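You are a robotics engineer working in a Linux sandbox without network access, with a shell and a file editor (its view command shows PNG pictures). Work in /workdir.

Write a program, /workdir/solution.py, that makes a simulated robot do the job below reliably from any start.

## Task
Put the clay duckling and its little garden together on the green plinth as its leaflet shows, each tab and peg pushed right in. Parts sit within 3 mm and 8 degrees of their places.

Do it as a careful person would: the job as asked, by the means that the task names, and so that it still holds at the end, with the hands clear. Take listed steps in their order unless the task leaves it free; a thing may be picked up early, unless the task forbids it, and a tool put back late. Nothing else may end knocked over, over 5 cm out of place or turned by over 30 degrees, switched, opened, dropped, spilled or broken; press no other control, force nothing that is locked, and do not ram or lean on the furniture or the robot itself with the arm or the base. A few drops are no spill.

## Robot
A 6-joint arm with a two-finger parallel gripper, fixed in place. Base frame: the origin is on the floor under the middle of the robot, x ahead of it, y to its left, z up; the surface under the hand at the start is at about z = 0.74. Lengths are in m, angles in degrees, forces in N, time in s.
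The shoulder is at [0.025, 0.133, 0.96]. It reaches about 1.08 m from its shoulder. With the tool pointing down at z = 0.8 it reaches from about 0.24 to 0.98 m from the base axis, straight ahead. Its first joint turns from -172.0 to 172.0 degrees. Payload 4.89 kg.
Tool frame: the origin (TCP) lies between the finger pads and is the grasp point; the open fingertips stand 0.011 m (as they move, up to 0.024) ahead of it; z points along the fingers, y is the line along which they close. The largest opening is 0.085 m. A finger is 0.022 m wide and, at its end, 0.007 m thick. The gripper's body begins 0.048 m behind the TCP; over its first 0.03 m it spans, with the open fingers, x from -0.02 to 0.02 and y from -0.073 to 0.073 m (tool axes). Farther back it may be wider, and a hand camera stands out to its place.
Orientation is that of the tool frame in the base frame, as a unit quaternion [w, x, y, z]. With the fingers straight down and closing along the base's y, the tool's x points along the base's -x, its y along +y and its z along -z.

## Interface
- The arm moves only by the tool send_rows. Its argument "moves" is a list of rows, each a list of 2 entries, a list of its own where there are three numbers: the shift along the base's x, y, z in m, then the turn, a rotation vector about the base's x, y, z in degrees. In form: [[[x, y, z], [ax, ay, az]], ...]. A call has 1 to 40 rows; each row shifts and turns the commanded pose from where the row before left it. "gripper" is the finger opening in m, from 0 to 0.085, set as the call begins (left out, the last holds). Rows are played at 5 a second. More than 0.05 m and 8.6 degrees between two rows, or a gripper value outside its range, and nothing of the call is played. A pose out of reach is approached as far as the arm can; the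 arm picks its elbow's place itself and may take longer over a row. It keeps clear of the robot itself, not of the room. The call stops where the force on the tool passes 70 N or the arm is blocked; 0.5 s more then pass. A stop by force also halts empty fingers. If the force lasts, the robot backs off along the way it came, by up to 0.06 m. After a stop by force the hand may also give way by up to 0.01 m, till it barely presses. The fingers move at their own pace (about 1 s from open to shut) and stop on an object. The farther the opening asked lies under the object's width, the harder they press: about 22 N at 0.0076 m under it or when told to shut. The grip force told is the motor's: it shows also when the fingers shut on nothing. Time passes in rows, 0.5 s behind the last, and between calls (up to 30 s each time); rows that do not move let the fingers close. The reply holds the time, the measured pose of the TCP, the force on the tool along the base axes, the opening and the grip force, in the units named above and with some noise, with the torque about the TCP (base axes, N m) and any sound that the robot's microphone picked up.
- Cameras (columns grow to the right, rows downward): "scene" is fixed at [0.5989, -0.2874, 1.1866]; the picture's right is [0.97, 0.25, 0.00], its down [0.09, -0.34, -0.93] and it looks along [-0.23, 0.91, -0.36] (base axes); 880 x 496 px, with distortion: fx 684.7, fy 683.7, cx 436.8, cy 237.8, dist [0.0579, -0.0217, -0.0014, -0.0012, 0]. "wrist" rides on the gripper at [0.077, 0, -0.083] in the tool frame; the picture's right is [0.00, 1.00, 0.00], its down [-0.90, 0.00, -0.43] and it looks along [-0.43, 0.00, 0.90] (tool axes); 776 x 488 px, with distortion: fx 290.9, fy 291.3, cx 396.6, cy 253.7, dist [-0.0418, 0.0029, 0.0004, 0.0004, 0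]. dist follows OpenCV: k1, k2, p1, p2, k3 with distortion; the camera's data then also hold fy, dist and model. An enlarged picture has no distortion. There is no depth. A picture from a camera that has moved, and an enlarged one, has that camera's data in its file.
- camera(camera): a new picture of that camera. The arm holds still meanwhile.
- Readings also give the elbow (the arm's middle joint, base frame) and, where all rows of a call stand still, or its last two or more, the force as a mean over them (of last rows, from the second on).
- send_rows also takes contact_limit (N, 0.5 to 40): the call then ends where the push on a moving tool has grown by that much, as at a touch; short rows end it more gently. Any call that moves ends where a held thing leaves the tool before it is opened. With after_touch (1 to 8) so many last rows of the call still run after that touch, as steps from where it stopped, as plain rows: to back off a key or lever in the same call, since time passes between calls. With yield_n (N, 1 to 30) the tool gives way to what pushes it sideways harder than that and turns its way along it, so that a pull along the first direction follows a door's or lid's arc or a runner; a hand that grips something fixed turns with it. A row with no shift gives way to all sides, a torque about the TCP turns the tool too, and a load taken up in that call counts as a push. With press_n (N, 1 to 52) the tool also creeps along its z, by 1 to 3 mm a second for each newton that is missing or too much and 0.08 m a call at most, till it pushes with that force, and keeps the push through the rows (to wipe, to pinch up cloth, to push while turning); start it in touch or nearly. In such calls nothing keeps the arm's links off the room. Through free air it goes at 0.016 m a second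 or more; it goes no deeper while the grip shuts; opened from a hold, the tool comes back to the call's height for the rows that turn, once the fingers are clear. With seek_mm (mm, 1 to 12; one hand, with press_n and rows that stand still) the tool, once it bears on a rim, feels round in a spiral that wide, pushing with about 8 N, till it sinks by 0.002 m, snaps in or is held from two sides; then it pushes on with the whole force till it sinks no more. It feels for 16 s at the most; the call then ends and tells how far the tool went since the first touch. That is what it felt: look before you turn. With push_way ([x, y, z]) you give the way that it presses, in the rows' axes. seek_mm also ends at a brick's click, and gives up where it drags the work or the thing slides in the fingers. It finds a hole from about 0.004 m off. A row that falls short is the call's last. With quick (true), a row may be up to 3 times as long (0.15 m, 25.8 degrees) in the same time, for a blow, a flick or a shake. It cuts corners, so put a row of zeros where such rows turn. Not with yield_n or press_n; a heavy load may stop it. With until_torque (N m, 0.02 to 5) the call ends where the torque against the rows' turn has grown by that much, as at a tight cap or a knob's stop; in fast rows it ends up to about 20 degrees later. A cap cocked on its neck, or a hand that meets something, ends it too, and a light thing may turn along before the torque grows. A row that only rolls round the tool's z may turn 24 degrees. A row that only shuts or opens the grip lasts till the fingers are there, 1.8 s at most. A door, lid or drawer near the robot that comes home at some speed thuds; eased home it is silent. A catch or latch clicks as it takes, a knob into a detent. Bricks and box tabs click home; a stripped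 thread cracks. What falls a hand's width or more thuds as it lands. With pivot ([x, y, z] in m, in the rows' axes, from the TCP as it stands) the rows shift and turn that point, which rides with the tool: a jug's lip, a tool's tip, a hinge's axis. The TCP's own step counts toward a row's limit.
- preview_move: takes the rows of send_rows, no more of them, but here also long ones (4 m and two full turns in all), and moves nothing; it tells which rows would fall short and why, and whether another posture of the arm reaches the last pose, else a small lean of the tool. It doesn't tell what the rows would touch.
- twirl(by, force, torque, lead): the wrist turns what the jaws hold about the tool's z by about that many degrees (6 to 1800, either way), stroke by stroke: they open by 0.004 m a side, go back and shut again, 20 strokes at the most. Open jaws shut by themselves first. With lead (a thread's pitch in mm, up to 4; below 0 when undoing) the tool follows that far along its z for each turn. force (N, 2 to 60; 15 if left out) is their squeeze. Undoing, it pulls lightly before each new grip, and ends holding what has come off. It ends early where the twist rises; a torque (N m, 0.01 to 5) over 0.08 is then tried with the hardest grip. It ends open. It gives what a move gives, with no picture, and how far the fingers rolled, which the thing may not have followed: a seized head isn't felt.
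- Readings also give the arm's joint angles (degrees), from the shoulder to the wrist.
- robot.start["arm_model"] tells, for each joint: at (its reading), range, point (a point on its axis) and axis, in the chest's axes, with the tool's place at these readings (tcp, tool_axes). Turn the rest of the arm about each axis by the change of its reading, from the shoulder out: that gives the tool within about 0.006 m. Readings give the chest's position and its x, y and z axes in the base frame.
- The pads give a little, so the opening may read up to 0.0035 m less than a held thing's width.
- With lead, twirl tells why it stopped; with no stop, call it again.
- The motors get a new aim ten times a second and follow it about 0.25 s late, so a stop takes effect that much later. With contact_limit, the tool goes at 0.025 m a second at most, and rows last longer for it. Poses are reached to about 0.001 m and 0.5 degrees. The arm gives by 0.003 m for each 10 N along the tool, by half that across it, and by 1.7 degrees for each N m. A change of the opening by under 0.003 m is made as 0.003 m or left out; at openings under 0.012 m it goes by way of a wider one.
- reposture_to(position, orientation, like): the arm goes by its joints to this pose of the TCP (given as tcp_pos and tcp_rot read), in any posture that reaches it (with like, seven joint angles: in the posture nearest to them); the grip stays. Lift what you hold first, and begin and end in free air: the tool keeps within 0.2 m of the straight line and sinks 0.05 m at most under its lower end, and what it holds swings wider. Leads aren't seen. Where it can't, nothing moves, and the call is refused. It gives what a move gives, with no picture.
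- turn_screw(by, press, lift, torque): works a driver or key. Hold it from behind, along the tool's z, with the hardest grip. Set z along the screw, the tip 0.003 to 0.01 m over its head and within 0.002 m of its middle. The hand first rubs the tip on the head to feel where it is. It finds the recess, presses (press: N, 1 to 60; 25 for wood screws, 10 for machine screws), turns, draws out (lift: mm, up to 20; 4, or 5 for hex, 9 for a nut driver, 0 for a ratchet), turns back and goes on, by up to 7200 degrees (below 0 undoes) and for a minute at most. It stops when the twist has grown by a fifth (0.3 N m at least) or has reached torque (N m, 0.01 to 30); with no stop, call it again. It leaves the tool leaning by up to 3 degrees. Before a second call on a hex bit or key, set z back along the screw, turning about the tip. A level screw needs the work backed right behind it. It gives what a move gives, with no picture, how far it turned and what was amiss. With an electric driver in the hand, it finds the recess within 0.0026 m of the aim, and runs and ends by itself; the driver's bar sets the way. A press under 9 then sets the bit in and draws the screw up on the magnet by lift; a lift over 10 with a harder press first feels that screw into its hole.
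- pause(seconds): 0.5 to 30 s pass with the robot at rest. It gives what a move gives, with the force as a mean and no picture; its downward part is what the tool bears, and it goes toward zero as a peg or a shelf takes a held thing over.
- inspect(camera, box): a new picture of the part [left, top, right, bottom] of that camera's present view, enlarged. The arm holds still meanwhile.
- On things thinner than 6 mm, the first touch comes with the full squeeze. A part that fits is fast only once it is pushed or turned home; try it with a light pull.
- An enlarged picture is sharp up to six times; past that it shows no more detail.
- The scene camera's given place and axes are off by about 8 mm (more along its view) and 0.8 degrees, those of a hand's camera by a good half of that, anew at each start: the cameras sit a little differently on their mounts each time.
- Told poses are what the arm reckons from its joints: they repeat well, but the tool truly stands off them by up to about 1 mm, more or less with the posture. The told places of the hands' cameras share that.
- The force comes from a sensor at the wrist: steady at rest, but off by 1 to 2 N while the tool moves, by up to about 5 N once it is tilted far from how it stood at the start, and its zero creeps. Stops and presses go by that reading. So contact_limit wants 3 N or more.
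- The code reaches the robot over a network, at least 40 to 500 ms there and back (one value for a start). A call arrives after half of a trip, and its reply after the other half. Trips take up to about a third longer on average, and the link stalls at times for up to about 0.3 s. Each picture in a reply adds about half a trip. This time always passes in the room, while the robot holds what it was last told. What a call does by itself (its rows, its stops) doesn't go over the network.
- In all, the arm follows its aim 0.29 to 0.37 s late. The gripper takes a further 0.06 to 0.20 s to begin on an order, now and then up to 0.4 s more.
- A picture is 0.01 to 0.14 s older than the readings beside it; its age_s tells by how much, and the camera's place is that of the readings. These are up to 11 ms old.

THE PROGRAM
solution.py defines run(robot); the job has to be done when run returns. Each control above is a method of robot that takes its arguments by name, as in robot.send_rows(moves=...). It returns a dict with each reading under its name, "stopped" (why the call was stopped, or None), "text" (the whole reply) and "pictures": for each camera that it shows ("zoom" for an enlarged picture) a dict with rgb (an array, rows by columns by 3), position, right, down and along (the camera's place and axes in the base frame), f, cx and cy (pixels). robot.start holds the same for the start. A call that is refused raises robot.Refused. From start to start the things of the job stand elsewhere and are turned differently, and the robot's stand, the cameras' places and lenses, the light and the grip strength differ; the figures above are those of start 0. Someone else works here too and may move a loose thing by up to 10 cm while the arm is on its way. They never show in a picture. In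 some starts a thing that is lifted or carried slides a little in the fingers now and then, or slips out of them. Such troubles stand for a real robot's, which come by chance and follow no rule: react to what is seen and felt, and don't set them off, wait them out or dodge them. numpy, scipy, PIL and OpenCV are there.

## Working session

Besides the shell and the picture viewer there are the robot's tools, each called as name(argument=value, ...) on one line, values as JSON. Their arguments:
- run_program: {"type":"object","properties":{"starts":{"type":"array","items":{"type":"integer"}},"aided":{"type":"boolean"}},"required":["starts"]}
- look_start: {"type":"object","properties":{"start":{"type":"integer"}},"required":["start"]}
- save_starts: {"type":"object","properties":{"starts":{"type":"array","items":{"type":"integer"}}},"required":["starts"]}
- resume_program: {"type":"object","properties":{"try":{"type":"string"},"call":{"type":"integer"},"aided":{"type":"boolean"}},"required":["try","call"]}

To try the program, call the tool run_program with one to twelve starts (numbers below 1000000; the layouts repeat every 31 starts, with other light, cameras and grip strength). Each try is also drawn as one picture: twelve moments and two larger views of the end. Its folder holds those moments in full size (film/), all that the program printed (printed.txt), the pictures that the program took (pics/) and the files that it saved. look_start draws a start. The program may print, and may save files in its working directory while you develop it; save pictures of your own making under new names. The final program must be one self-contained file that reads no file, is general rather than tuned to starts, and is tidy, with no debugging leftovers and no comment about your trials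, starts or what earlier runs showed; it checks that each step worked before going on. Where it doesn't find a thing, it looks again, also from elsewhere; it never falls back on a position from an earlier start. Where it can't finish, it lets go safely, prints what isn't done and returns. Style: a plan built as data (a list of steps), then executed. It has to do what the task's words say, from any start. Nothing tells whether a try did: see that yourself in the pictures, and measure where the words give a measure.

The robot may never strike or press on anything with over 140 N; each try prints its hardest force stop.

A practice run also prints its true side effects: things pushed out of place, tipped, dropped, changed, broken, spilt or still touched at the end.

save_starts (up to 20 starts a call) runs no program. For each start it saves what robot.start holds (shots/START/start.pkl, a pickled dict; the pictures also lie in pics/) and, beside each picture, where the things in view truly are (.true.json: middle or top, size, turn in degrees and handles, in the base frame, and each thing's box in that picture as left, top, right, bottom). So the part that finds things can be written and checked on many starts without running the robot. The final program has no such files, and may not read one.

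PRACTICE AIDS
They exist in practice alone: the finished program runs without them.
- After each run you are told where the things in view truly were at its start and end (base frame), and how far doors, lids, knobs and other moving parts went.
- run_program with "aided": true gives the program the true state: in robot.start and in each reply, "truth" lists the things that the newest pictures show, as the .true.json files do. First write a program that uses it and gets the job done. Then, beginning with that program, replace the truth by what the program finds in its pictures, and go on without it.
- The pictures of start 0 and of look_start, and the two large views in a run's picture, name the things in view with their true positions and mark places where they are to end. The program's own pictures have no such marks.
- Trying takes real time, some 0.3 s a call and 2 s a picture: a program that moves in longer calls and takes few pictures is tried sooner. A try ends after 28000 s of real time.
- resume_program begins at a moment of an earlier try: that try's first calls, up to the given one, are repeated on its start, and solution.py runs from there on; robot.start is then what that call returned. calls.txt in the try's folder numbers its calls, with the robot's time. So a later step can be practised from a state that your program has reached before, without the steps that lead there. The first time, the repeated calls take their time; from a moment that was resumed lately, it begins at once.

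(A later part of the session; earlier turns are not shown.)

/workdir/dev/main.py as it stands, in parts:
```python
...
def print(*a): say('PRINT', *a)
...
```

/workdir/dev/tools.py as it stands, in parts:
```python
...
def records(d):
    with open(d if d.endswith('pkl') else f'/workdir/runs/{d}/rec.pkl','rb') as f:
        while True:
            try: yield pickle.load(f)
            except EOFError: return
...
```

```bash
cd /workdir && cat /tmp/fin.py; cat src/c_kit.py | sed -n 1,208p
```

```text
import sys,glob,re; sys.path.insert(0,'/workdir/dev')
from tools import *
import numpy as np
def wrap(a,p): return (a+p/2)%p-p/2
for d in sys.argv[1:]:
    last={}
    for r in records(d):
        if r[0] not in('state',) and isinstance(r[2],dict) and r[2].get('truth'):
            t=r[2]['truth']
            if len([x for x in t if 'duckling' in x['name']])>=9: last=t
    pl=[x for x in last if 'plinth' in x['name']][0]['yaw']
    out=[]
    for x in last:
        n=x['name'].split()[-1]
        if n in('body','collar','head','hat'): out.append(f"{n} {wrap(x['yaw']-pl,180):.0f}/{x['tilt']}")
        if n in('wing','tail','beak'):
            y=wrap(x['yaw']-pl,90); t=x['tilt']-{'wing':60,'tail':55,'beak':71.5}[n]
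            out.append(f"{n} {y:.0f}/{t:.0f}={np.hypot(y,t):.1f}")
        if n=='foot': out.append(f"f {abs(wrap(x['yaw']-pl,360))-16:.0f}/{x['tilt']}")
        if n in('toadstool','tulip','ornament','bobble'): out.append(f"{n[:3]} {x['tilt']}")
    print(d,' '.join(out))


# ---------------------------------------------------------------- the kit

def tab(length):
    return 'wood', prism((5.4, 1.7, 0), (9.1, 4.1, 3), (9.1, 4.1, length))


def peg(length):
    return 'wood', lathe([(1.3, 0), (2.55, 3), (2.55, length)], 12)


def rounded(width, depth, radius, z):
    quarter = np.radians(np.linspace(0, 90, 7))
    return np.vstack([np.c_[sx * (width / 2 - radius) + radius * np.cos(quarter + k * np.pi / 2),
                            sy * (depth / 2 - radius) + radius * np.sin(quarter + k * np.pi / 2), np.full(7, z)]
                      for k, (sx, sy) in enumerate(((1, 1), (-1, 1), (-1, -1), (1, -1)))])


def facing(azimuth, elevation, origin):
    """A frame whose z looks that way and whose x is level."""
    return shift(origin) @ turn(Z, azimuth + 90) @ turn(X, 90 - elevation)


def post_hole(top):
    return [('dark', slot(*SOCKET) + [0, 0, top], Z), ('dark', slot(*SOCKET), -Z)]


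class Part:
    """A part of the kit.  Its z points out of its hole, its x along the width of its tab.

    It is best gripped by the pieces of its main paint, unless other points are given.  It fits its place in so many
    turns about z; if it is blind, only its underside shows how it is turned, and if it is a ball, only its stem does.
    Rests are the ways up in which it lies.
    """

    def __init__(self, name, paint, pieces, marks=(), grip=None, turns=1, rests=(), blind=False, ball=False):
        self.name, self.paint, self.shape = name, paint, Shape(pieces, marks)
        self.grip = MM * (np.vstack([points for own, points in pieces if own == paint]) if grip is None else grip)
        self.stems = [MM * points for own, points in pieces if own == 'wood']
        self.rests = unit(np.reshape(rests, (-1, 3)))
        self.turns = np.array([turn(Z, 360 * k / turns) for k in range(turns)])
        self.round, self.blind, self.ball = turns > 2, blind, ball

    @cached_property
    def beads(self):
        return self.shape.beads(self.shape.speckle(300)[0])

    @cached_property
    def spots(self):
        """Points on its surface and on its marks, with their normals, paints and areas."""
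        spots = self.shape.speckle(300)
        for paint, line, normals in self.shape.marks:
            points = (line[::len(line) // 4] + line.mean(0)) / 2
            more = points, np.tile(unit(normals.mean(0)), (4, 1)), [PAINT_NAMES.index(paint)] * 4, [50 * MM ** 2] * 4
            spots = [np.concatenate(pair) for pair in zip(spots, more)]
        return spots

    def at_rest(self, T):
        return any(angle(S[:3, :3] @ up, T[2, :3]) < 12 for up in self.rests for S in self.turns)

    def turn_between(self, A, B):
        """The angle between two of its poses, as far as it shows."""
        if self.round or self.blind:
            return angle(A[:3, 2], B[:3, 2])
        return min(turn_between(A, B @ S) for S in self.turns)


class Thing:
    """A part somewhere in the room, with how well it matched the pictures and whether it was seen from near."""

    def __init__(self, part, T):
        self.part, self.pose, self.near = part, T, False
        self.score = self.evidence = 0

    @property
    def middle(self):
        return apply(self.pose, self.part.shape.middle)

    def distance(self, point):
        """About how far the point lies outside the thing (negative inside)."""
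        return self.part.shape.depth(apply(inv(self.pose), point[None]))[0]

    def hides(self, eye, points):
        rays = points - eye
        share = np.clip(rays @ (self.middle - eye) / (rays * rays).sum(1), 0, 1)
        hidden = np.linalg.norm(eye + share[:, None] * rays - self.middle, axis=1) < self.part.shape.radius
        if hidden.any():
            back = inv(self.pose)
            hidden[hidden] = self.part.shape.hides(apply(back, eye), apply(back, points[hidden]))
        return hidden


FOOT_HOLES = [shift([side * 17, -26, 22]) @ turn(Z, side * 16) for side in (-1, 1)]
PEG_HOLES = {'toadstool': (-56, -30, 22), 'egg': (56, -30, 22), 'tulip': (58, 42, 22)}
BODY_HOLES = [facing(azimuth, elevation, (0, 0, 21.5)) for azimuth, elevation in ((90, 35), (0, 30), (180, 30))]
BEAK_HOLE = facing(-90, 18.5, (0, -20.6, 17.4))
POST_TOP, SOCKET = 123, (10.6, 6.6)

PLINTH = Part('plinth', 'green', [
    ('green', np.vstack([rounded(154, 116, 16, z) for z in (0, 22)])),
    ('wood', prism((10, 6, 22), (10, 6, POST_TOP - 4), (6, 2.5, POST_TOP)) + [0, 10, 0])],
    [('dark', circle(*at, 2.9), Z) for at in PEG_HOLES.values()]
    + [('dark', apply(hole, slot(9.7, 4.7)), Z) for hole in FOOT_HOLES] + [('green', rounded(154, 116, 16, 22), Z)])
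FOOT = Part('foot', 'orange', [
    tab(15),
    ('orange', np.vstack([blob([0, 4, 16.9], [6.8, 6.9, 6.4], 100), blob([0, -3.5, 17.3], [8, 6.9, 6.8], 100)])),
    ('orange', blob([0, -6.9, 16.7], [11.4, 7.7, 6], 100)), ('orange', blob([0, -10.6, 17.2], [5.8, 4.6, 4.6], 80)),
    *[('orange', blob([x, -7.7, 16.6], [5.3, 5.5, 5.2], 80)) for x in (-6.4, 6.4)]],
    rests=[(0, 0.7, 0.71), (-0.24, 0.72, 0.65), (-0.14, 0.26, -0.96)])
TULIP = Part('tulip', 'purple', [
    peg(13), ('leaf', lathe([(6.1, 11.8), (6.5, 13.7), (3.2, 17.6)])), ('leaf', lathe([(2.9, 13), (2.9, 41)], 12)),
    ('purple', lathe([(3.1, 38.7), (8.1, 42.4), (9.3, 47.7), (9.2, 54.2), (6.7, 59.2)]))],
    turns=24, rests=[(0, 1, 0.07)])
EGG = Part('egg', 'mint', [
    peg(13), ('mint', lathe([(5.4, 11.9), (9.6, 16), (11, 23.6), (9.2, 32.1), (5, 38.2), (2.1, 40)]))],
    turns=24, rests=[(0, 0.97, -0.24), Z])
TOADSTOOL = Part('toadstool', 'red', [
    peg(13), ('cream', lathe([(6.2, 11.8), (7.1, 15), (5.9, 32)])),
    ('red', lathe([(12.3, 31.2), (13.6, 34.5), (10.6, 41.2), (7, 43.8), (2, 45)]))],
    turns=24, rests=[(0, 0.92, 0.39), Z])
BODY = Part('body', 'white', [
    ('white', lathe([(16.5, 0), (20.5, 3.7), (23.1, 7.4), (25.5, 12.4), (26.7, 18.4), (26.7, 23.9), (26, 29.4),
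                     (24.1, 35), (21.4, 39.6), (18.3, 42.8), (15.7, 44.9), (13.6, 46)], 40))],
    post_hole(46) + [('dark', *on_ball(slot(9.6, 4.5), hole, (0, 0, 23), 26.8)) for hole in BODY_HOLES]
    + [('belly', *on_ball(circle(0, 0, 0, 9.7), facing(-90, -6, (0, 0, 23)), (0, 0, 23), 26.9))],
    rests=[Z])
TAIL = Part('tail', 'white', [
    tab(18),
    ('white', lathe([(2.6, 14.9), (5.8, 17.3), (7.2, 20.4), (7.5, 24.5), (6.5, 28.5), (3.3, 36.5), (1.3, 38.9)]))],
    turns=2, rests=[(0, 0.97, 0.25)])
WING = Part('wing', 'white', [
    tab(18), ('white', blob([0, 0, 28.1], [11.5, 6.5, 13.6])), ('white', blob([0, 0, 40.1], [3.6, 3.7, 6], 60)),
    *[('white', blob([x, 0, 37], [3.1, 3.6, 6], 60)) for x in (-7.9, 7.9)]],
    grip=np.array([[11.3, 0, 28.6], [-11.3, 0, 28.6], [0, 6.4, 28.1], [0, -6.4, 28.1]]),
    turns=2, rests=[(0.3, 0.95, 0.12), (-0.25, 0.96, 0.11), (0.1, 0.97, -0.21), (-0.2, 0.97, -0.12)])
COLLAR = Part('collar', 'blue', [
    ('blue', lathe([(18.3, 0), (19, 1), (19, 6.3), (16.6, 8.6)], 32)),
    ('blue', blob([0, -21.1, 3.5], [3.5, 3, 3.6], 60)),
    *[('blue', blob([x, -20, 3.5], [7.7, 3.9, 5], 60)) for x in (-6.3, 6.3)]],
    post_hole(8.6), rests=[Z])
HEAD = Part('head', 'white', [
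    ('white', lathe([(13.2, 0), (16.5, 2.9), (18.8, 5.8), (20.8, 9.7), (21.6, 14.4), (21.7, 18.7), (21.2, 23.1),
                     (19.4, 27.4), (16.8, 31), (14.1, 33.5), (10.5, 36)], 40) * [1, 0.955, 1])],
    post_hole(36) + [('dark', *on_ball(slot(9.6, 4.8), BEAK_HOLE, (0, 0, 18), 21))]
    + [('dark', *on_ball(circle(0, 0, 0, 2.2, 8), facing(a, 23.7, (0, 0, 18)), (0, 0, 18), 21.1))
       for a in (-119.5, -60.5)],
    rests=[Z])
BEAK = Part('beak', 'yellow', [
    tab(15), ('yellow', lathe([(4.3, 14), (8, 15.5), (9.5, 18.7), (9, 23.8), (7.6, 27.5), (5.2, 29.5), (1.8, 30.9)])
              * [1, 0.63, 1])],
    turns=2, rests=[(0.06, 0.97, 0.22)])
HAT = Part('hat', 'red', [
    ('red', lathe([(21, 0), (22, 1.9), (21.2, 3.9)], 32)), ('yellow', lathe([(15, 3), (15, 8.3)], 32)),
    ('red', lathe([(14.5, 3), (14, 19.1), (13.3, 20.4), (9, 23)], 32))],
    [('dark', circle(0, 0, 23, 2.8), Z)], grip=lathe([(14.3, 13)], 48), turns=2, rests=[Z], blind=True)
BOBBLE = Part('bobble', 'pink', [peg(9), ('pink', blob([0, 0, 15.5], [8.6, 8.6, 8.5], 240))],
              turns=24, rests=[(0, 0.89, 0.46), Z], ball=True)
LOOSE_PARTS = [FOOT, TULIP, EGG, TOADSTOOL, BODY, TAIL, WING, COLLAR, HEAD, BEAK, HAT, BOBBLE]


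def board(name, paint, width, depth, height):
    top = slot(width, depth, 1) + [0, 0, height]
    return Part(name, paint, [(paint, prism((width, depth, 0), (width, depth, height)))], [(paint, top, Z)], turns=2)


TABLE = 0.74
MAT = Part('mat', 'mat', [('mat', prism((640, 300, -0.2), (640, 300, 0)))])
BLOCKS = [board('slotted block', 'block', 180, 116, 20), board('drilled block', 'block', 204, 56, 20)]
LEAFLET = Part('leaflet', 'white', [('white', prism((420, 1, 0), (420, 1, 300)))])
EASEL = Part('easel', 'white', [('white', np.vstack([prism((424, 1, 0), (424, 1, 300)), slot(424, 1) + [0, 165, 95]]))])
LEAN = turn(X, -30) @ shift([0, 0, 5 * MM])
# low and high corners in the mat's frame (m): two walls, then the other kit with its leaflet
FURNITURE = np.array([[[-1, -2, -1], [-0.34, 2, 2]], [[-2, 0.36, -1], [2, 1, 2]],
                      [[0.36, -0.145, -1], [1, 0.15, 0.025]], [[0.39, -0.135, -1], [1, 0.15, 0.09]],
                      [[0.57, -0.1, -1], [1, 0.4, 0.3]], [[0.43, 0.16, -1], [1, 0.4, 0.3]]])
WORK_AREA = np.array([[-0.334, -0.42, -1], [0.385, 0.29, 1]])

# A step puts a part on a seat in its host's frame; depth is the way from the first touch to the seat (m).
Step = namedtuple('Step', 'name part host seat depth')


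def into(name, part, host, mouth, depth):
    """The step that sinks a part so deep into a hole (mm)."""
    seat = mouth @ shift(-depth * Z)
    return Step(name, part, host, pose(seat[:3, :3], seat[:3, 3] * MM), depth * MM)


def onto_post(part, height):
    return into(part.name, part, PLINTH, shift([0, 10, POST_TOP]), POST_TOP - height)


PLAN = [
    into('left foot', FOOT, PLINTH, FOOT_HOLES[0], 12),
    into('right foot', FOOT, PLINTH, FOOT_HOLES[1], 12),
    into('toadstool', TOADSTOOL, PLINTH, shift(PEG_HOLES['toadstool']), 12),
    into('tulip', TULIP, PLINTH, shift(PEG_HOLES['tulip']), 12),
    into('egg', EGG, PLINTH, shift(PEG_HOLES['egg']), 12),
    onto_post(BODY, 22),
    into('tail', TAIL, BODY, BODY_HOLES[0] @ shift(28 * Z), 14),
    into('right wing', WING, BODY, BODY_HOLES[1] @ shift(27.6 * Z), 14),
    into('left wing', WING, BODY, BODY_HOLES[2] @ shift(27.6 * Z), 14),
    onto_post(COLLAR, 69.3),
    onto_post(HEAD, 78),
    into('beak', BEAK, HEAD, BEAK_HOLE, 11.5),
    onto_post(HAT, 114),
    into('bobble', BOBBLE, HAT, shift(23 * Z), 7),
]
```

```bash
cd /workdir && cat > /tmp/pos.py <<'E'
import sys,glob,re; sys.path.insert(0,'/workdir/dev')
from tools import *
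import numpy as np
rows={}
for d in sys.argv[1:]:
    last={}
    for r in records(d):
        if r[0] not in('state',) and isinstance(r[2],dict) and r[2].get('truth'):
            t=r[2]['truth']
            if len([x for x in t if 'duckling' in x['name']])>=9: last=t
    p=[x for x in last if 'plinth' in x['name']][0]
    if d==sys.argv[1]: print(p)
    a=np.radians(p['yaw']); R=np.array([[np.cos(a),np.sin(a),0],[-np.sin(a),np.cos(a),0],[0,0,1]])
    for x in last:
        n=x['name'].split()[-1]
        q=R@(np.array(x['centre'])-p['centre'])*1000
        if n in('wing','foot'): q[0]=abs(q[0])
        if n in 'wing foot tail beak body collar head hat bobble toadstool tulip ornament'.split(): rows.setdefault(n,[]).append((d,q))
for n,v in rows.items():
    Q=np.array([q for _,q in v]); m=np.median(Q,0); e=np.linalg.norm(Q-m,axis=1); k=np.argsort(-e)[:3]
    print(n,m.round(1),'p50 %.1f p90 %.1f'%tuple(np.percentile(e,[50,90])),[(v[i][0][-4:],(Q[i]-m).round(1).tolist()) for i in k])
E
python3 /tmp/pos.py $(ls runs | grep '^03[345]')
```

```text
{'name': 'green plinth', 'centre': [0.453, -0.554, 0.802], 'size': [0.154, 0.116, 0.123], 'yaw': -136.0, 'tilt': 0, 'foot_top_z': [0.74, 0.863]}
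foot [ 17.7 -28.6 -40. ] p50 0.6 p90 0.9 [('2237', [0.5, 1.3, 0.0]), ('2201', [1.2, 0.6, 0.0]), ('2219', [0.7, -1.1, 0.0])]
toadstool [-56.1 -30.  -29. ] p50 0.7 p90 1.0 [('2257', [1.0, -0.8, 0.0]), ('2191', [0.1, -1.0, 0.0]), ('2253', [0.1, -1.0, 0.0])]
tulip [ 58.1  42.1 -24. ] p50 0.6 p90 1.1 [('2173', [1.3, 0.3, 0.0]), ('2257', [0.2, -1.3, 0.0]), ('2194', [-1.2, 0.1, 0.0])]
ornament [ 56.1 -30.1 -32. ] p50 0.6 p90 1.0 [('2257', [1.0, -0.9, 0.0]), ('2207', [1.0, 0.6, 0.0]), ('2182', [-0.0, 1.1, 0.0])]
body [  0.3   9.9 -17. ] p50 0.5 p90 0.9 [('2205', [1.1, 0.0, 0.0]), ('2217', [-1.0, 0.1, 0.0]), ('2243', [0.5, -0.7, 0.0])]
wing [32.5  9.9 -1. ] p50 0.9 p90 1.6 [('2212', [62.4, -118.2, -55.0]), ('2203', [-0.4, 2.5, 0.0]), ('2212', [0.1, 2.4, 0.0])]
tail [ 0.6 37.5  0. ] p50 0.7 p90 1.3 [('2212', [-1.9, -0.0, 0.0]), ('2178', [-1.4, 0.7, 0.0]), ('2175', [-1.3, -0.7, 0.0])]
collar [ 0.   7.2 11. ] p50 0.7 p90 1.0 [('2212', [127.9, -164.1, -68.0]), ('2171', [-0.1, 1.3, 0.0]), ('2208', [0.1, 1.3, 0.0])]
head [ 0.   9.9 34. ] p50 0.3 p90 1.0 [('2212', [128.5, -97.4, -78.0]), ('2175', [-0.9, 0.7, 0.0]), ('2207', [1.0, 0.5, 0.0])]
beak [ -0.  -14.9  34. ] p50 0.7 p90 1.1 [('2212', [116.3, 11.0, -91.0]), ('2182', [1.2, -0.4, 0.0]), ('2256', [-1.1, 0.5, 0.0])]
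hat [ 0.1  9.9 63. ] p50 0.4 p90 1.0 [('2212', [-158.6, -160.5, -114.0]), ('2208', [0.8, 0.7, 0.0]), ('2173', [0.7, -0.7, 0.0])]
bobble [ 0.3  9.9 79. ] p50 0.8 p90 1.2 [('2212', [88.9, 355.2, -129.0]), ('2175', [-1.1, -0.7, -1.0]), ('2256', [-0.8, 0.7, -1.0])]
```

```bash
cd /workdir && cat src/a_head.py src/b0_paint.py src/b_shape.py src/d_vision.py
```

```text
"""Builds the clay duckling and its garden on the green plinth, in the order of the leaflet.

Every part is known by its shape.  Shapes are fitted to the edges in the pictures, on the table
and again in the hand; grips and arm paths are chosen against a model of all that stands around;
each part is then felt into its hole, pushed home and checked by sight.

Poses are 4 x 4 matrices in the base frame (m).  The kit's measures are written in mm.
"""
import copy
import itertools
from collections import namedtuple
from contextlib import suppress
from functools import cache, cached_property

import cv2
import numpy as np
from scipy.spatial import ConvexHull
from scipy.spatial.distance import cdist
from scipy.spatial.transform import Rotation

MM = 1e-3
X, Y, Z = np.eye(3)


# ---------------------------------------------------------------- geometry

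def unit(v):
    v = np.asarray(v, float)
    return v / np.maximum(np.linalg.norm(v, axis=-1, keepdims=True), 1e-12)


def pose(rotation=None, at=(0, 0, 0)):
    T = np.eye(4)
    if rotation is not None:
        T[:3, :3] = rotation
    T[:3, 3] = at
    return T


def shift(v):
    return pose(None, v)


def turn(axis, degrees, about=(0, 0, 0)):
    R = Rotation.from_rotvec(unit(axis) * np.radians(degrees)).as_matrix()
    return pose(R, np.asarray(about) - R @ about)


def inv(T):
    return np.linalg.inv(T)


def frames(y, z, at):
    """A stack of poses with these z axes and origins, and y axes as near to the given ones as can be."""
    x = unit(np.cross(y, z))
    T = np.tile(np.eye(4), (*x.shape[:-1], 1, 1))
    T[..., :3, 0], T[..., :3, 1], T[..., :3, 2], T[..., :3, 3] = x, np.cross(unit(z), x), unit(z), at
    return T


def apply(T, points):
    """The points as moved by a pose, or by each of a stack of poses."""
    return points @ T[..., :3, :3].swapaxes(-1, -2) + (T[:3, 3] if T.ndim == 2 else T[:, None, :3, 3])


def rotvec(R):
    return Rotation.from_matrix(R[:3, :3]).as_rotvec()


def nudge(x):
    """The pose for six small numbers: a shift and a rotation vector."""
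    return pose(Rotation.from_rotvec(x[3:]).as_matrix(), x[:3])


def angle(a, b):
    return np.degrees(np.arccos(np.clip(unit(a) @ unit(b), -1, 1)))


def turn_between(A, B):
    return np.degrees(np.linalg.norm(rotvec(A[:3, :3].T @ B[:3, :3])))


def heading(degrees):
    a = np.radians(degrees)
    return np.stack([np.cos(a), np.sin(a), 0 * a], -1)


def bearing(v):
    return np.degrees(np.arctan2(v[1], v[0]))


def align(a, b):
    """The least rotation that takes direction a to direction b."""
    axis = np.cross(unit(a), unit(b))
    if np.linalg.norm(axis) < 1e-9:
        axis = np.cross(a, X if abs(unit(a)[0]) < 0.9 else Y)
    return turn(axis, angle(a, b))


def ball_points(n):
    k = np.arange(n) + 0.5
    z, a = 1 - 2 * k / n, np.pi * (1 + 5 ** 0.5) * k
    return np.c_[np.sqrt(1 - z * z) * np.cos(a), np.sqrt(1 - z * z) * np.sin(a), z]


# ---------------------------------------------------------------- colours

# (red - green, blue - green) as shares of the sum of the three, and how far they stray
PAINTS = {
    'white': ((0.041, -0.043), 0.028), 'wood': ((0.106, -0.117), 0.040), 'green': ((-0.080, -0.210), 0.045),
    'orange': ((0.345, -0.222), 0.065), 'red': ((0.500, -0.022), 0.085), 'yellow': ((0.156, -0.370), 0.070),
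    'blue': ((-0.126, 0.142), 0.055), 'pink': ((0.228, 0.030), 0.055), 'mint': ((-0.078, -0.047), 0.035),
    'purple': ((0.148, 0.190), 0.075), 'leaf': ((-0.210, -0.295), 0.090), 'belly': ((0.090, -0.240), 0.050),
    'cream': ((0.062, -0.080), 0.035), 'mat': ((-0.205, -0.015), 0.055), 'block': ((0.148, -0.125), 0.040),
    'dark': ((0, 0), 10.0),
}
PAINT_NAMES = list(PAINTS)
PAINT_HUE = np.array([hue for hue, _ in PAINTS.values()])
PAINT_SPREAD = np.array([spread for _, spread in PAINTS.values()])
WOOD = np.float32([147, 111, 73])  # the table's colour in a balanced picture


def hue_of(rgb):
    total = rgb.sum(-1, keepdims=True) + 6
    return (rgb[..., [0, 2]] - rgb[..., 1:2]) / total


def likeness(hue, paint):
    """How much the hues look like the paints (given by number), from 0 to 1."""
    off = ((hue - PAINT_HUE[paint]) ** 2).sum(-1) / PAINT_SPREAD[paint] ** 2
    return 1 / (1 + off * off / 4)


def painted(hue, paint):
    """Where the hues look like that paint, and more so than like any ground that they may lie on."""
    off = {p: np.linalg.norm(hue - np.float32(PAINTS[p][0]), axis=-1) for p in {paint, 'wood', 'block', 'mat', 'green'}}
    return (off[paint] < 1.5 * PAINTS[paint][1]) & (off[paint] <= np.min(list(off.values()), axis=0))


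# ---------------------------------------------------------------- shapes

OUTLINE, CREASE, MARK = range(3)  # the kinds of edges


def lathe(profile, n=24):
    """Corners of a turned piece from its (radius, height) pairs."""
    a = np.arange(n) * 2 * np.pi / n
    return np.vstack([np.c_[r * np.cos(a), r * np.sin(a), np.full(n, z)] for r, z in profile])


def blob(centre, radii, n=160):
    return ball_points(n) * radii + centre


def prism(*levels):
    """Corners of a piece with a rectangular section from its (width, thickness, height) levels."""
    return np.array([[sx * w / 2, sy * t / 2, z] for w, t, z in levels
                     for sx, sy in ((1, 1), (-1, 1), (-1, -1), (1, -1))], float)


def circle(x, y, z, radius, n=16):
    return lathe([(radius, z)], n) + [x, y, 0]


def slot(width, thickness, n=4):
    corners = prism((width, thickness, 0))
    return np.vstack([np.linspace(a, b, n, endpoint=False) for a, b in zip(corners, np.roll(corners, -1, 0))])


def on_ball(outline, frame, centre, radius):
    """An outline, carried along the frame's z onto a ball: its points and their normals."""
    p, d = apply(frame, outline) - centre, frame[:3, 2]
    along = p @ d
    p = p + np.outer(np.sqrt(radius ** 2 - (p * p).sum(1) + along ** 2) - along, d)
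    return p + centre, unit(p)


class Shape:
    """Convex pieces (paint, corners) and marks on them (paint, outline, normals), given in mm."""

    def __init__(self, pieces, marks=()):
        self.corners, self.planes, self.balls, self.paints, self.skin, rows = [], [], [], [], [], []
        count = 0
        for paint, corners in pieces:
            corners = np.asarray(corners, float) * MM
            hull = ConvexHull(corners)
            normals = hull.equations[:, :3]
            faceted = len(corners) <= 12
            for k in range(3):
                a, b = hull.simplices[:, (k + 1) % 3], hull.simplices[:, (k + 2) % 3]
                other = hull.neighbors[:, k]
                keep = (other > np.arange(len(other))) & ((normals * normals[other]).sum(1) < 0.99999)
                n1, n2 = normals[keep], normals[other[keep]]
                rows.append(np.c_[a[keep] + count, b[keep] + count, n1, n2, unit(n1 + n2),
                                  np.tile([PAINT_NAMES.index(paint), CREASE if faceted else OUTLINE], (keep.sum(), 1))])
            middle = (corners.min(0) + corners.max(0)) / 2
            self.corners.append(corners)
            self.planes.append(np.unique(hull.equations.round(7), axis=0))
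            self.balls.append(np.r_[middle, np.linalg.norm(corners - middle, axis=1).max()])
            self.paints.append(paint)
            self.skin.append((corners[hull.simplices], normals))
            count += len(corners)
        self.points = np.vstack(self.corners)
        self.marks = [(paint, np.asarray(line) * MM, np.broadcast_to(normals, np.shape(line)))
                      for paint, line, normals in marks]
        for paint, line, normals in self.marks:
            a = np.arange(len(line))
            b = np.roll(a, -1)
            out = np.cross(line[b] - line[a], normals)
            out *= np.sign((out * (line - line.mean(0))).sum())
            rows.append(np.c_[a + count, b + count, normals, normals, unit(out),
                              np.tile([PAINT_NAMES.index(paint), MARK], (len(a), 1))])
            count += len(line)
        self.vertices = np.vstack([self.points] + [line for _, line, _ in self.marks])
        edges = np.vstack(rows)
        self.ends, self.paint, self.kind = edges[:, :2].astype(int), edges[:, 11].astype(int), edges[:, 12]
        self.left, self.right, self.out = edges[:, 2:5], edges[:, 5:8], edges[:, 8:11]
        self.low, self.high = self.points.min(0), self.points.max(0)
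        self.middle = (self.low + self.high) / 2
        self.radius = np.linalg.norm(self.points - self.middle, axis=1).max()

    def depth(self, points):
        """About how far the points lie outside the shape (negative inside)."""
        batches = np.array_split(points, len(points) // 1000 + 1)
        return np.min([np.concatenate([(batch @ p[:, :3].T + p[:, 3]).max(1) for batch in batches])
                       for p in self.planes], axis=0)

    def speckle(self, count):
        """Points spread over the surface, with their normals, paints and shares of the area."""
        triangles, normals = (np.concatenate([s[k] for s in self.skin]) for k in range(2))
        paints = np.concatenate([np.full(len(s[1]), PAINT_NAMES.index(p)) for s, p in zip(self.skin, self.paints)])
        areas = np.linalg.norm(np.cross(*(triangles[:, k] - triangles[:, 0] for k in (1, 2))), axis=1) / 2
        rng = np.random.default_rng(0)
        k = rng.choice(len(areas), 12 * count, p=areas / areas.sum())
        points = (triangles[k] * rng.dirichlet([1, 1, 1], len(k))[:, :, None]).sum(1)
        outside = self.depth(points) > -0.05 * MM
        points, k = points[outside], k[outside]
        chosen, gap = [0], np.full(len(points), np.inf)
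        while len(chosen) < count:
            gap = np.minimum(gap, np.linalg.norm(points - points[chosen[-1]], axis=1))
            chosen.append(gap.argmax())
        k = k[chosen]
        return points[chosen], normals[k], paints[k], np.full(count, areas.sum() * outside.mean() / count)

    def beads(self, skin):
        """Balls (centre, radius) that together enclose the points on its surface, and little more."""
        inside = np.stack(np.meshgrid(*[np.linspace(a, b, 21) for a, b in zip(self.low, self.high)]), -1).reshape(-1, 3)
        inside = np.vstack([inside] + [np.linspace(c[0], c.mean(0), 2) for c in self.corners] + [skin])
        reach = 0.9 * MM - 1.03 * self.depth(inside)
        apart = cdist(inside[reach > 0], skin)
        covers, left, beads = apart < reach[reach > 0, None], np.ones(len(skin), bool), []
        while left.mean() > 0.005:
            k = (covers & left).sum(1).argmax()
            beads.append([*inside[reach > 0][k], apart[k, covers[k]].max()])
            left &= ~covers[k]
        return np.array(beads)

    def hides(self, eye, points):
        """Which of the points lie in or behind the shape, seen from the eye (all in its frame)."""
        rays = points - eye
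        length = np.linalg.norm(rays, axis=1)
        rays = rays / length[:, None]
        hidden = np.zeros(len(points), bool)
        for planes, ball in zip(self.planes, self.balls):
            along = rays @ (ball[:3] - eye)
            miss = ((ball[:3] - eye) ** 2).sum() - along ** 2
            near = np.flatnonzero((miss < ball[3] ** 2) & (along - ball[3] < length) & ~hidden)
            if len(near):
                slope = rays[near] @ planes[:, :3].T
                t = -(planes[:, :3] @ eye + planes[:, 3] + 0.03 * MM) / np.where(abs(slope) < 1e-9, 1e-9, slope)
                enter = np.where(slope < -1e-9, t, 0).max(1)
                leave = np.where(slope < -1e-9, np.inf, t).min(1)
                hidden[near] = (enter < leave) & (enter < length[near] - 0.6 * MM)
        return hidden


# ---------------------------------------------------------------- fitting shapes to pictures

class View:
    """A picture without distortion, with the camera's pose and the things that may block the sight."""

    def __init__(self, picture, mount=np.eye(4), gain=1.0, slack=0.3 * MM):
        axes = np.array([picture['right'], picture['down'], picture['along']]).T
        self.told = pose(Rotation.from_matrix(axes).as_matrix(), picture['position'])
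        self.mount, self.pose, self.slack = mount, self.told @ mount, slack
        self.f, self.centre = picture['f'], np.array([picture['cx'], picture['cy']])
        self.rgb = cv2.GaussianBlur(picture['rgb'].astype(np.float32), (0, 0), 0.8) * np.float32(gain)
        self.size = np.array(self.rgb.shape[1::-1])
        self.hand, self.screens, self.ground = None, [], None

    @cached_property
    def hue(self):
        return hue_of(self.rgb)

    @property
    def eye(self):
        return self.pose[:3, 3]

    def project(self, points):
        p = apply(inv(self.pose), points)
        return p[..., :2] / np.maximum(p[..., 2:], 1e-3) * self.f + self.centre

    def rays(self, pixels):
        flat = (np.asarray(pixels, float) - self.centre) / self.f
        return unit(np.concatenate([flat, np.ones_like(flat[..., :1])], -1)) @ self.pose[:3, :3].T

    def on_level(self, pixels, z):
        rays = self.rays(pixels)
        return self.eye + rays * (z - self.eye[2]) / np.minimum(rays[..., 2:], -1e-3)

    def shows(self, pixels, border=2):
        return ((pixels >= border) & (pixels <= self.size - 1 - border)).all(-1)

    def colours(self, pixels):
        p = pixels.astype(np.float32)
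        return cv2.remap(self.rgb, p[..., 0], p[..., 1], cv2.INTER_LINEAR, borderMode=cv2.BORDER_REPLICATE)

    def screened(self, points, but=None):
        hidden = np.zeros(len(points), bool)
        for thing in self.screens:
            if thing is not but:
                hidden |= thing.hides(self.eye, points)
        return hidden


Contour = namedtuple('Contour', 'edge share points pixels normals paint kind spacing')


def contour(thing, view, count):
    """Evenly spread points on the edges of the thing that the view should show."""
    shape, T = thing.part.shape, thing.pose
    eye = apply(inv(T), view.eye)
    sight = eye - shape.vertices[shape.ends[:, 0]]
    left, right = (sight * shape.left).sum(1), (sight * shape.right).sum(1)
    outline = (left > 0) != (right > 0)
    facing = np.minimum(left, right) > 0.25 * np.linalg.norm(sight, axis=1)
    edge = np.flatnonzero(outline | (facing & (shape.kind != OUTLINE)))
    kind = np.where(outline, OUTLINE, shape.kind)[edge]
    a, b = shape.vertices[shape.ends[edge].T]
    step = view.project(apply(T, b)) - view.project(apply(T, a))
    length = np.minimum(np.linalg.norm(step, axis=1), 900) * np.choose(kind.astype(int), [1, 0.5, 2.5]) + 1e-9
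    reach = np.cumsum(length)
    at = (np.arange(count) + 0.5) / count * reach[-1]
    k = np.searchsorted(reach, at)
    share = 1 - (reach[k] - at) / length[k]
    points = a[k] + share[:, None] * (b - a)[k]
    world = apply(T, points)
    pixels = view.project(world)
    normals = unit(step[k][:, ::-1] * [1, -1])
    outward = view.project(apply(T, points + 0.1 * MM * shape.out[edge[k]])) - pixels
    normals *= np.where((normals * outward).sum(1) < 0, -1, 1)[:, None]
    keep = view.shows(pixels, 4) & ((world - view.eye) @ view.pose[:3, 2] > 0.02)
    keep[keep] = ~(shape.hides(eye, points[keep]) | view.screened(world[keep], thing))
    fields = edge[k], share, points, pixels, normals, shape.paint[edge[k]], kind[k]
    return Contour(*(field[keep] for field in fields), reach[-1] / count)


def seek_edges(view, line, reach):
    """How far along its normal each contour point finds its edge (px), how sure that is, and how much it was due."""
    if not len(line.pixels):
        return np.zeros((3, 0))
    reach = int(np.ceil(max(reach, 2)))
    steps = np.arange(-reach - 4, reach + 5)
    rgb = view.colours(line.pixels[:, None] + steps[None, :, None] * line.normals[:, None])
    hue, light = hue_of(rgb), np.log(rgb.sum(-1) + 30)
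    like = likeness(hue, line.paint[:, None])
    inner, outer = like[:, :-6], like[:, 6:]
    rise = (light[:, 4:-2] - light[:, 2:-4])
    change = np.hypot(0.3 * rise, np.linalg.norm(hue[:, 4:-2] - hue[:, 2:-4], axis=-1))
    hole = (line.paint == PAINT_NAMES.index('dark'))[:, None]
    crease = (line.kind == CREASE)[:, None]
    fitting = np.where(hole, rise > 0, np.where(crease, 0.5 * inner * outer, inner * (1 - 0.6 * outer)))
    slope = np.linalg.norm(rgb[:, 4:-2] - rgb[:, 2:-4], axis=-1)
    peak = (slope[:, 1:-1] >= slope[:, :-2]) & (slope[:, 1:-1] >= slope[:, 2:])
    sure = (fitting * change ** 2 / (change ** 2 + 0.035 ** 2))[:, 1:-1] * peak
    best = (sure * np.exp(-0.7 * (steps[4:-4] / reach) ** 2)).argmax(1)
    rows = np.arange(len(best))
    before, at, after = (slope[rows, best + k] for k in range(3))
    fine = np.clip(0.5 * (after - before) / np.maximum(2 * at - before - after, 1e-6), -0.5, 0.5)
    faint = (line.paint == PAINT_NAMES.index('wood')) * like[:, -3:].mean(1)
    return steps[4:-4][best] + fine, sure[rows, best], np.where(crease[:, 0], 0.3, 1 - 0.75 * faint)


def pixel_size(view, point):
    return np.linalg.norm(view.eye - point) / view.f


def edge_equations(thing, view, reach, count):
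    """The thing's contour in the view: its points, the ways across it, the gaps to the edges (m), how sure they are."""
    line = contour(thing, view, count)
    world = apply(thing.pose, line.points)
    local = apply(inv(view.pose), world)
    pixel = local[:, 2] / view.f
    offset, sure, due = seek_edges(view, line, reach / np.median(pixel) if len(pixel) else 0)
    across = np.c_[line.normals, -(line.normals * local[:, :2]).sum(1) / local[:, 2]] @ view.pose[:3, :3].T
    return world, across, offset * pixel, sure, pixel, due * line.spacing * pixel


FREE, RESTING, UPRIGHT, STILL = (20, 40, 40), (20, 2, 40), (40, 0.1, 20), (0.05, 0.02, 0.02)


def fit(things, leeways, views, reaches, mount=None):
    """Moves the things onto the edges in the views, which are sought within the reaches (mm) in turn.

    A leeway (mm, degrees of tilt, degrees about the vertical) says how far a pose may be off.  Each view may shift
    by its slack; given a leeway for the mount, their common error is corrected too.  A thing's score is the share
    of its edges found, and its evidence grows with their length.
    """
    views = [copy.copy(view) for view in views] if mount is None else views
    spreads = [[mm * MM] * 3 + list(np.radians([tilt, tilt, spin])) for mm, tilt, spin in [*leeways, mount or STILL]]
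    trust = np.r_[np.ravel(spreads), np.repeat([view.slack for view in views], 3)] ** -2.0
    common, total = 6 * len(things), np.zeros(len(trust))
    for reach in np.array(reaches) * MM:
        found = []
        for (i, thing), (j, view) in itertools.product(enumerate(things), enumerate(views)):
            count = int(110 + 4000 * thing.part.shape.radius)
            world, across, gaps, sure, pixel, due = edge_equations(thing, view, reach, count)
            rows, axes = np.zeros((len(gaps), len(trust))), view.pose[:3, :3]
            rows[:, 6 * i:6 * i + 6] = np.c_[across, np.cross(world - thing.middle, across)]
            rows[:, common:common + 6] = -np.c_[across @ axes, np.cross(world - view.eye, across) @ axes]
            rows[:, common + 6 + 3 * j:][:, :3] = -across
            found.append((rows, gaps, sure, pixel, due, np.full(len(gaps), i), np.full(len(gaps), 25 / count)))
        rows, gaps, sure, pixel, due, owner, share = map(np.concatenate, zip(*found))
        x = np.zeros(len(trust))
        for part in (0.8, 0.5, 0.35):
            spread = np.hypot(part * reach, 0.3 * pixel)
            weight = share * sure / (1 + ((gaps - rows @ x) / spread) ** 2) ** 2 / spread ** 2
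            normal = (rows.T * weight) @ rows + np.diag(trust)
            x = np.linalg.solve(normal, (rows.T * weight) @ gaps - trust * total)
        total += x
        for thing, step in zip(things, x[:common].reshape(-1, 6)):
            thing.pose = shift(thing.middle) @ nudge(step) @ shift(-thing.middle) @ thing.pose
        for view, step in zip(views, x[common + 6:].reshape(-1, 3)):
            view.mount = view.mount @ nudge(x[common:common + 6])
            view.pose = shift(step) @ view.pose @ nudge(x[common:common + 6])
    hits = due * np.minimum(sure / 0.3, 1) / (1 + ((gaps - rows @ x) / spread) ** 2)
    for i, thing in enumerate(things):
        found, sought = hits[owner == i].sum(), due[owner == i].sum()
        thing.score, thing.evidence = found / (sought + 6 * MM), found - 0.3 * sought
```

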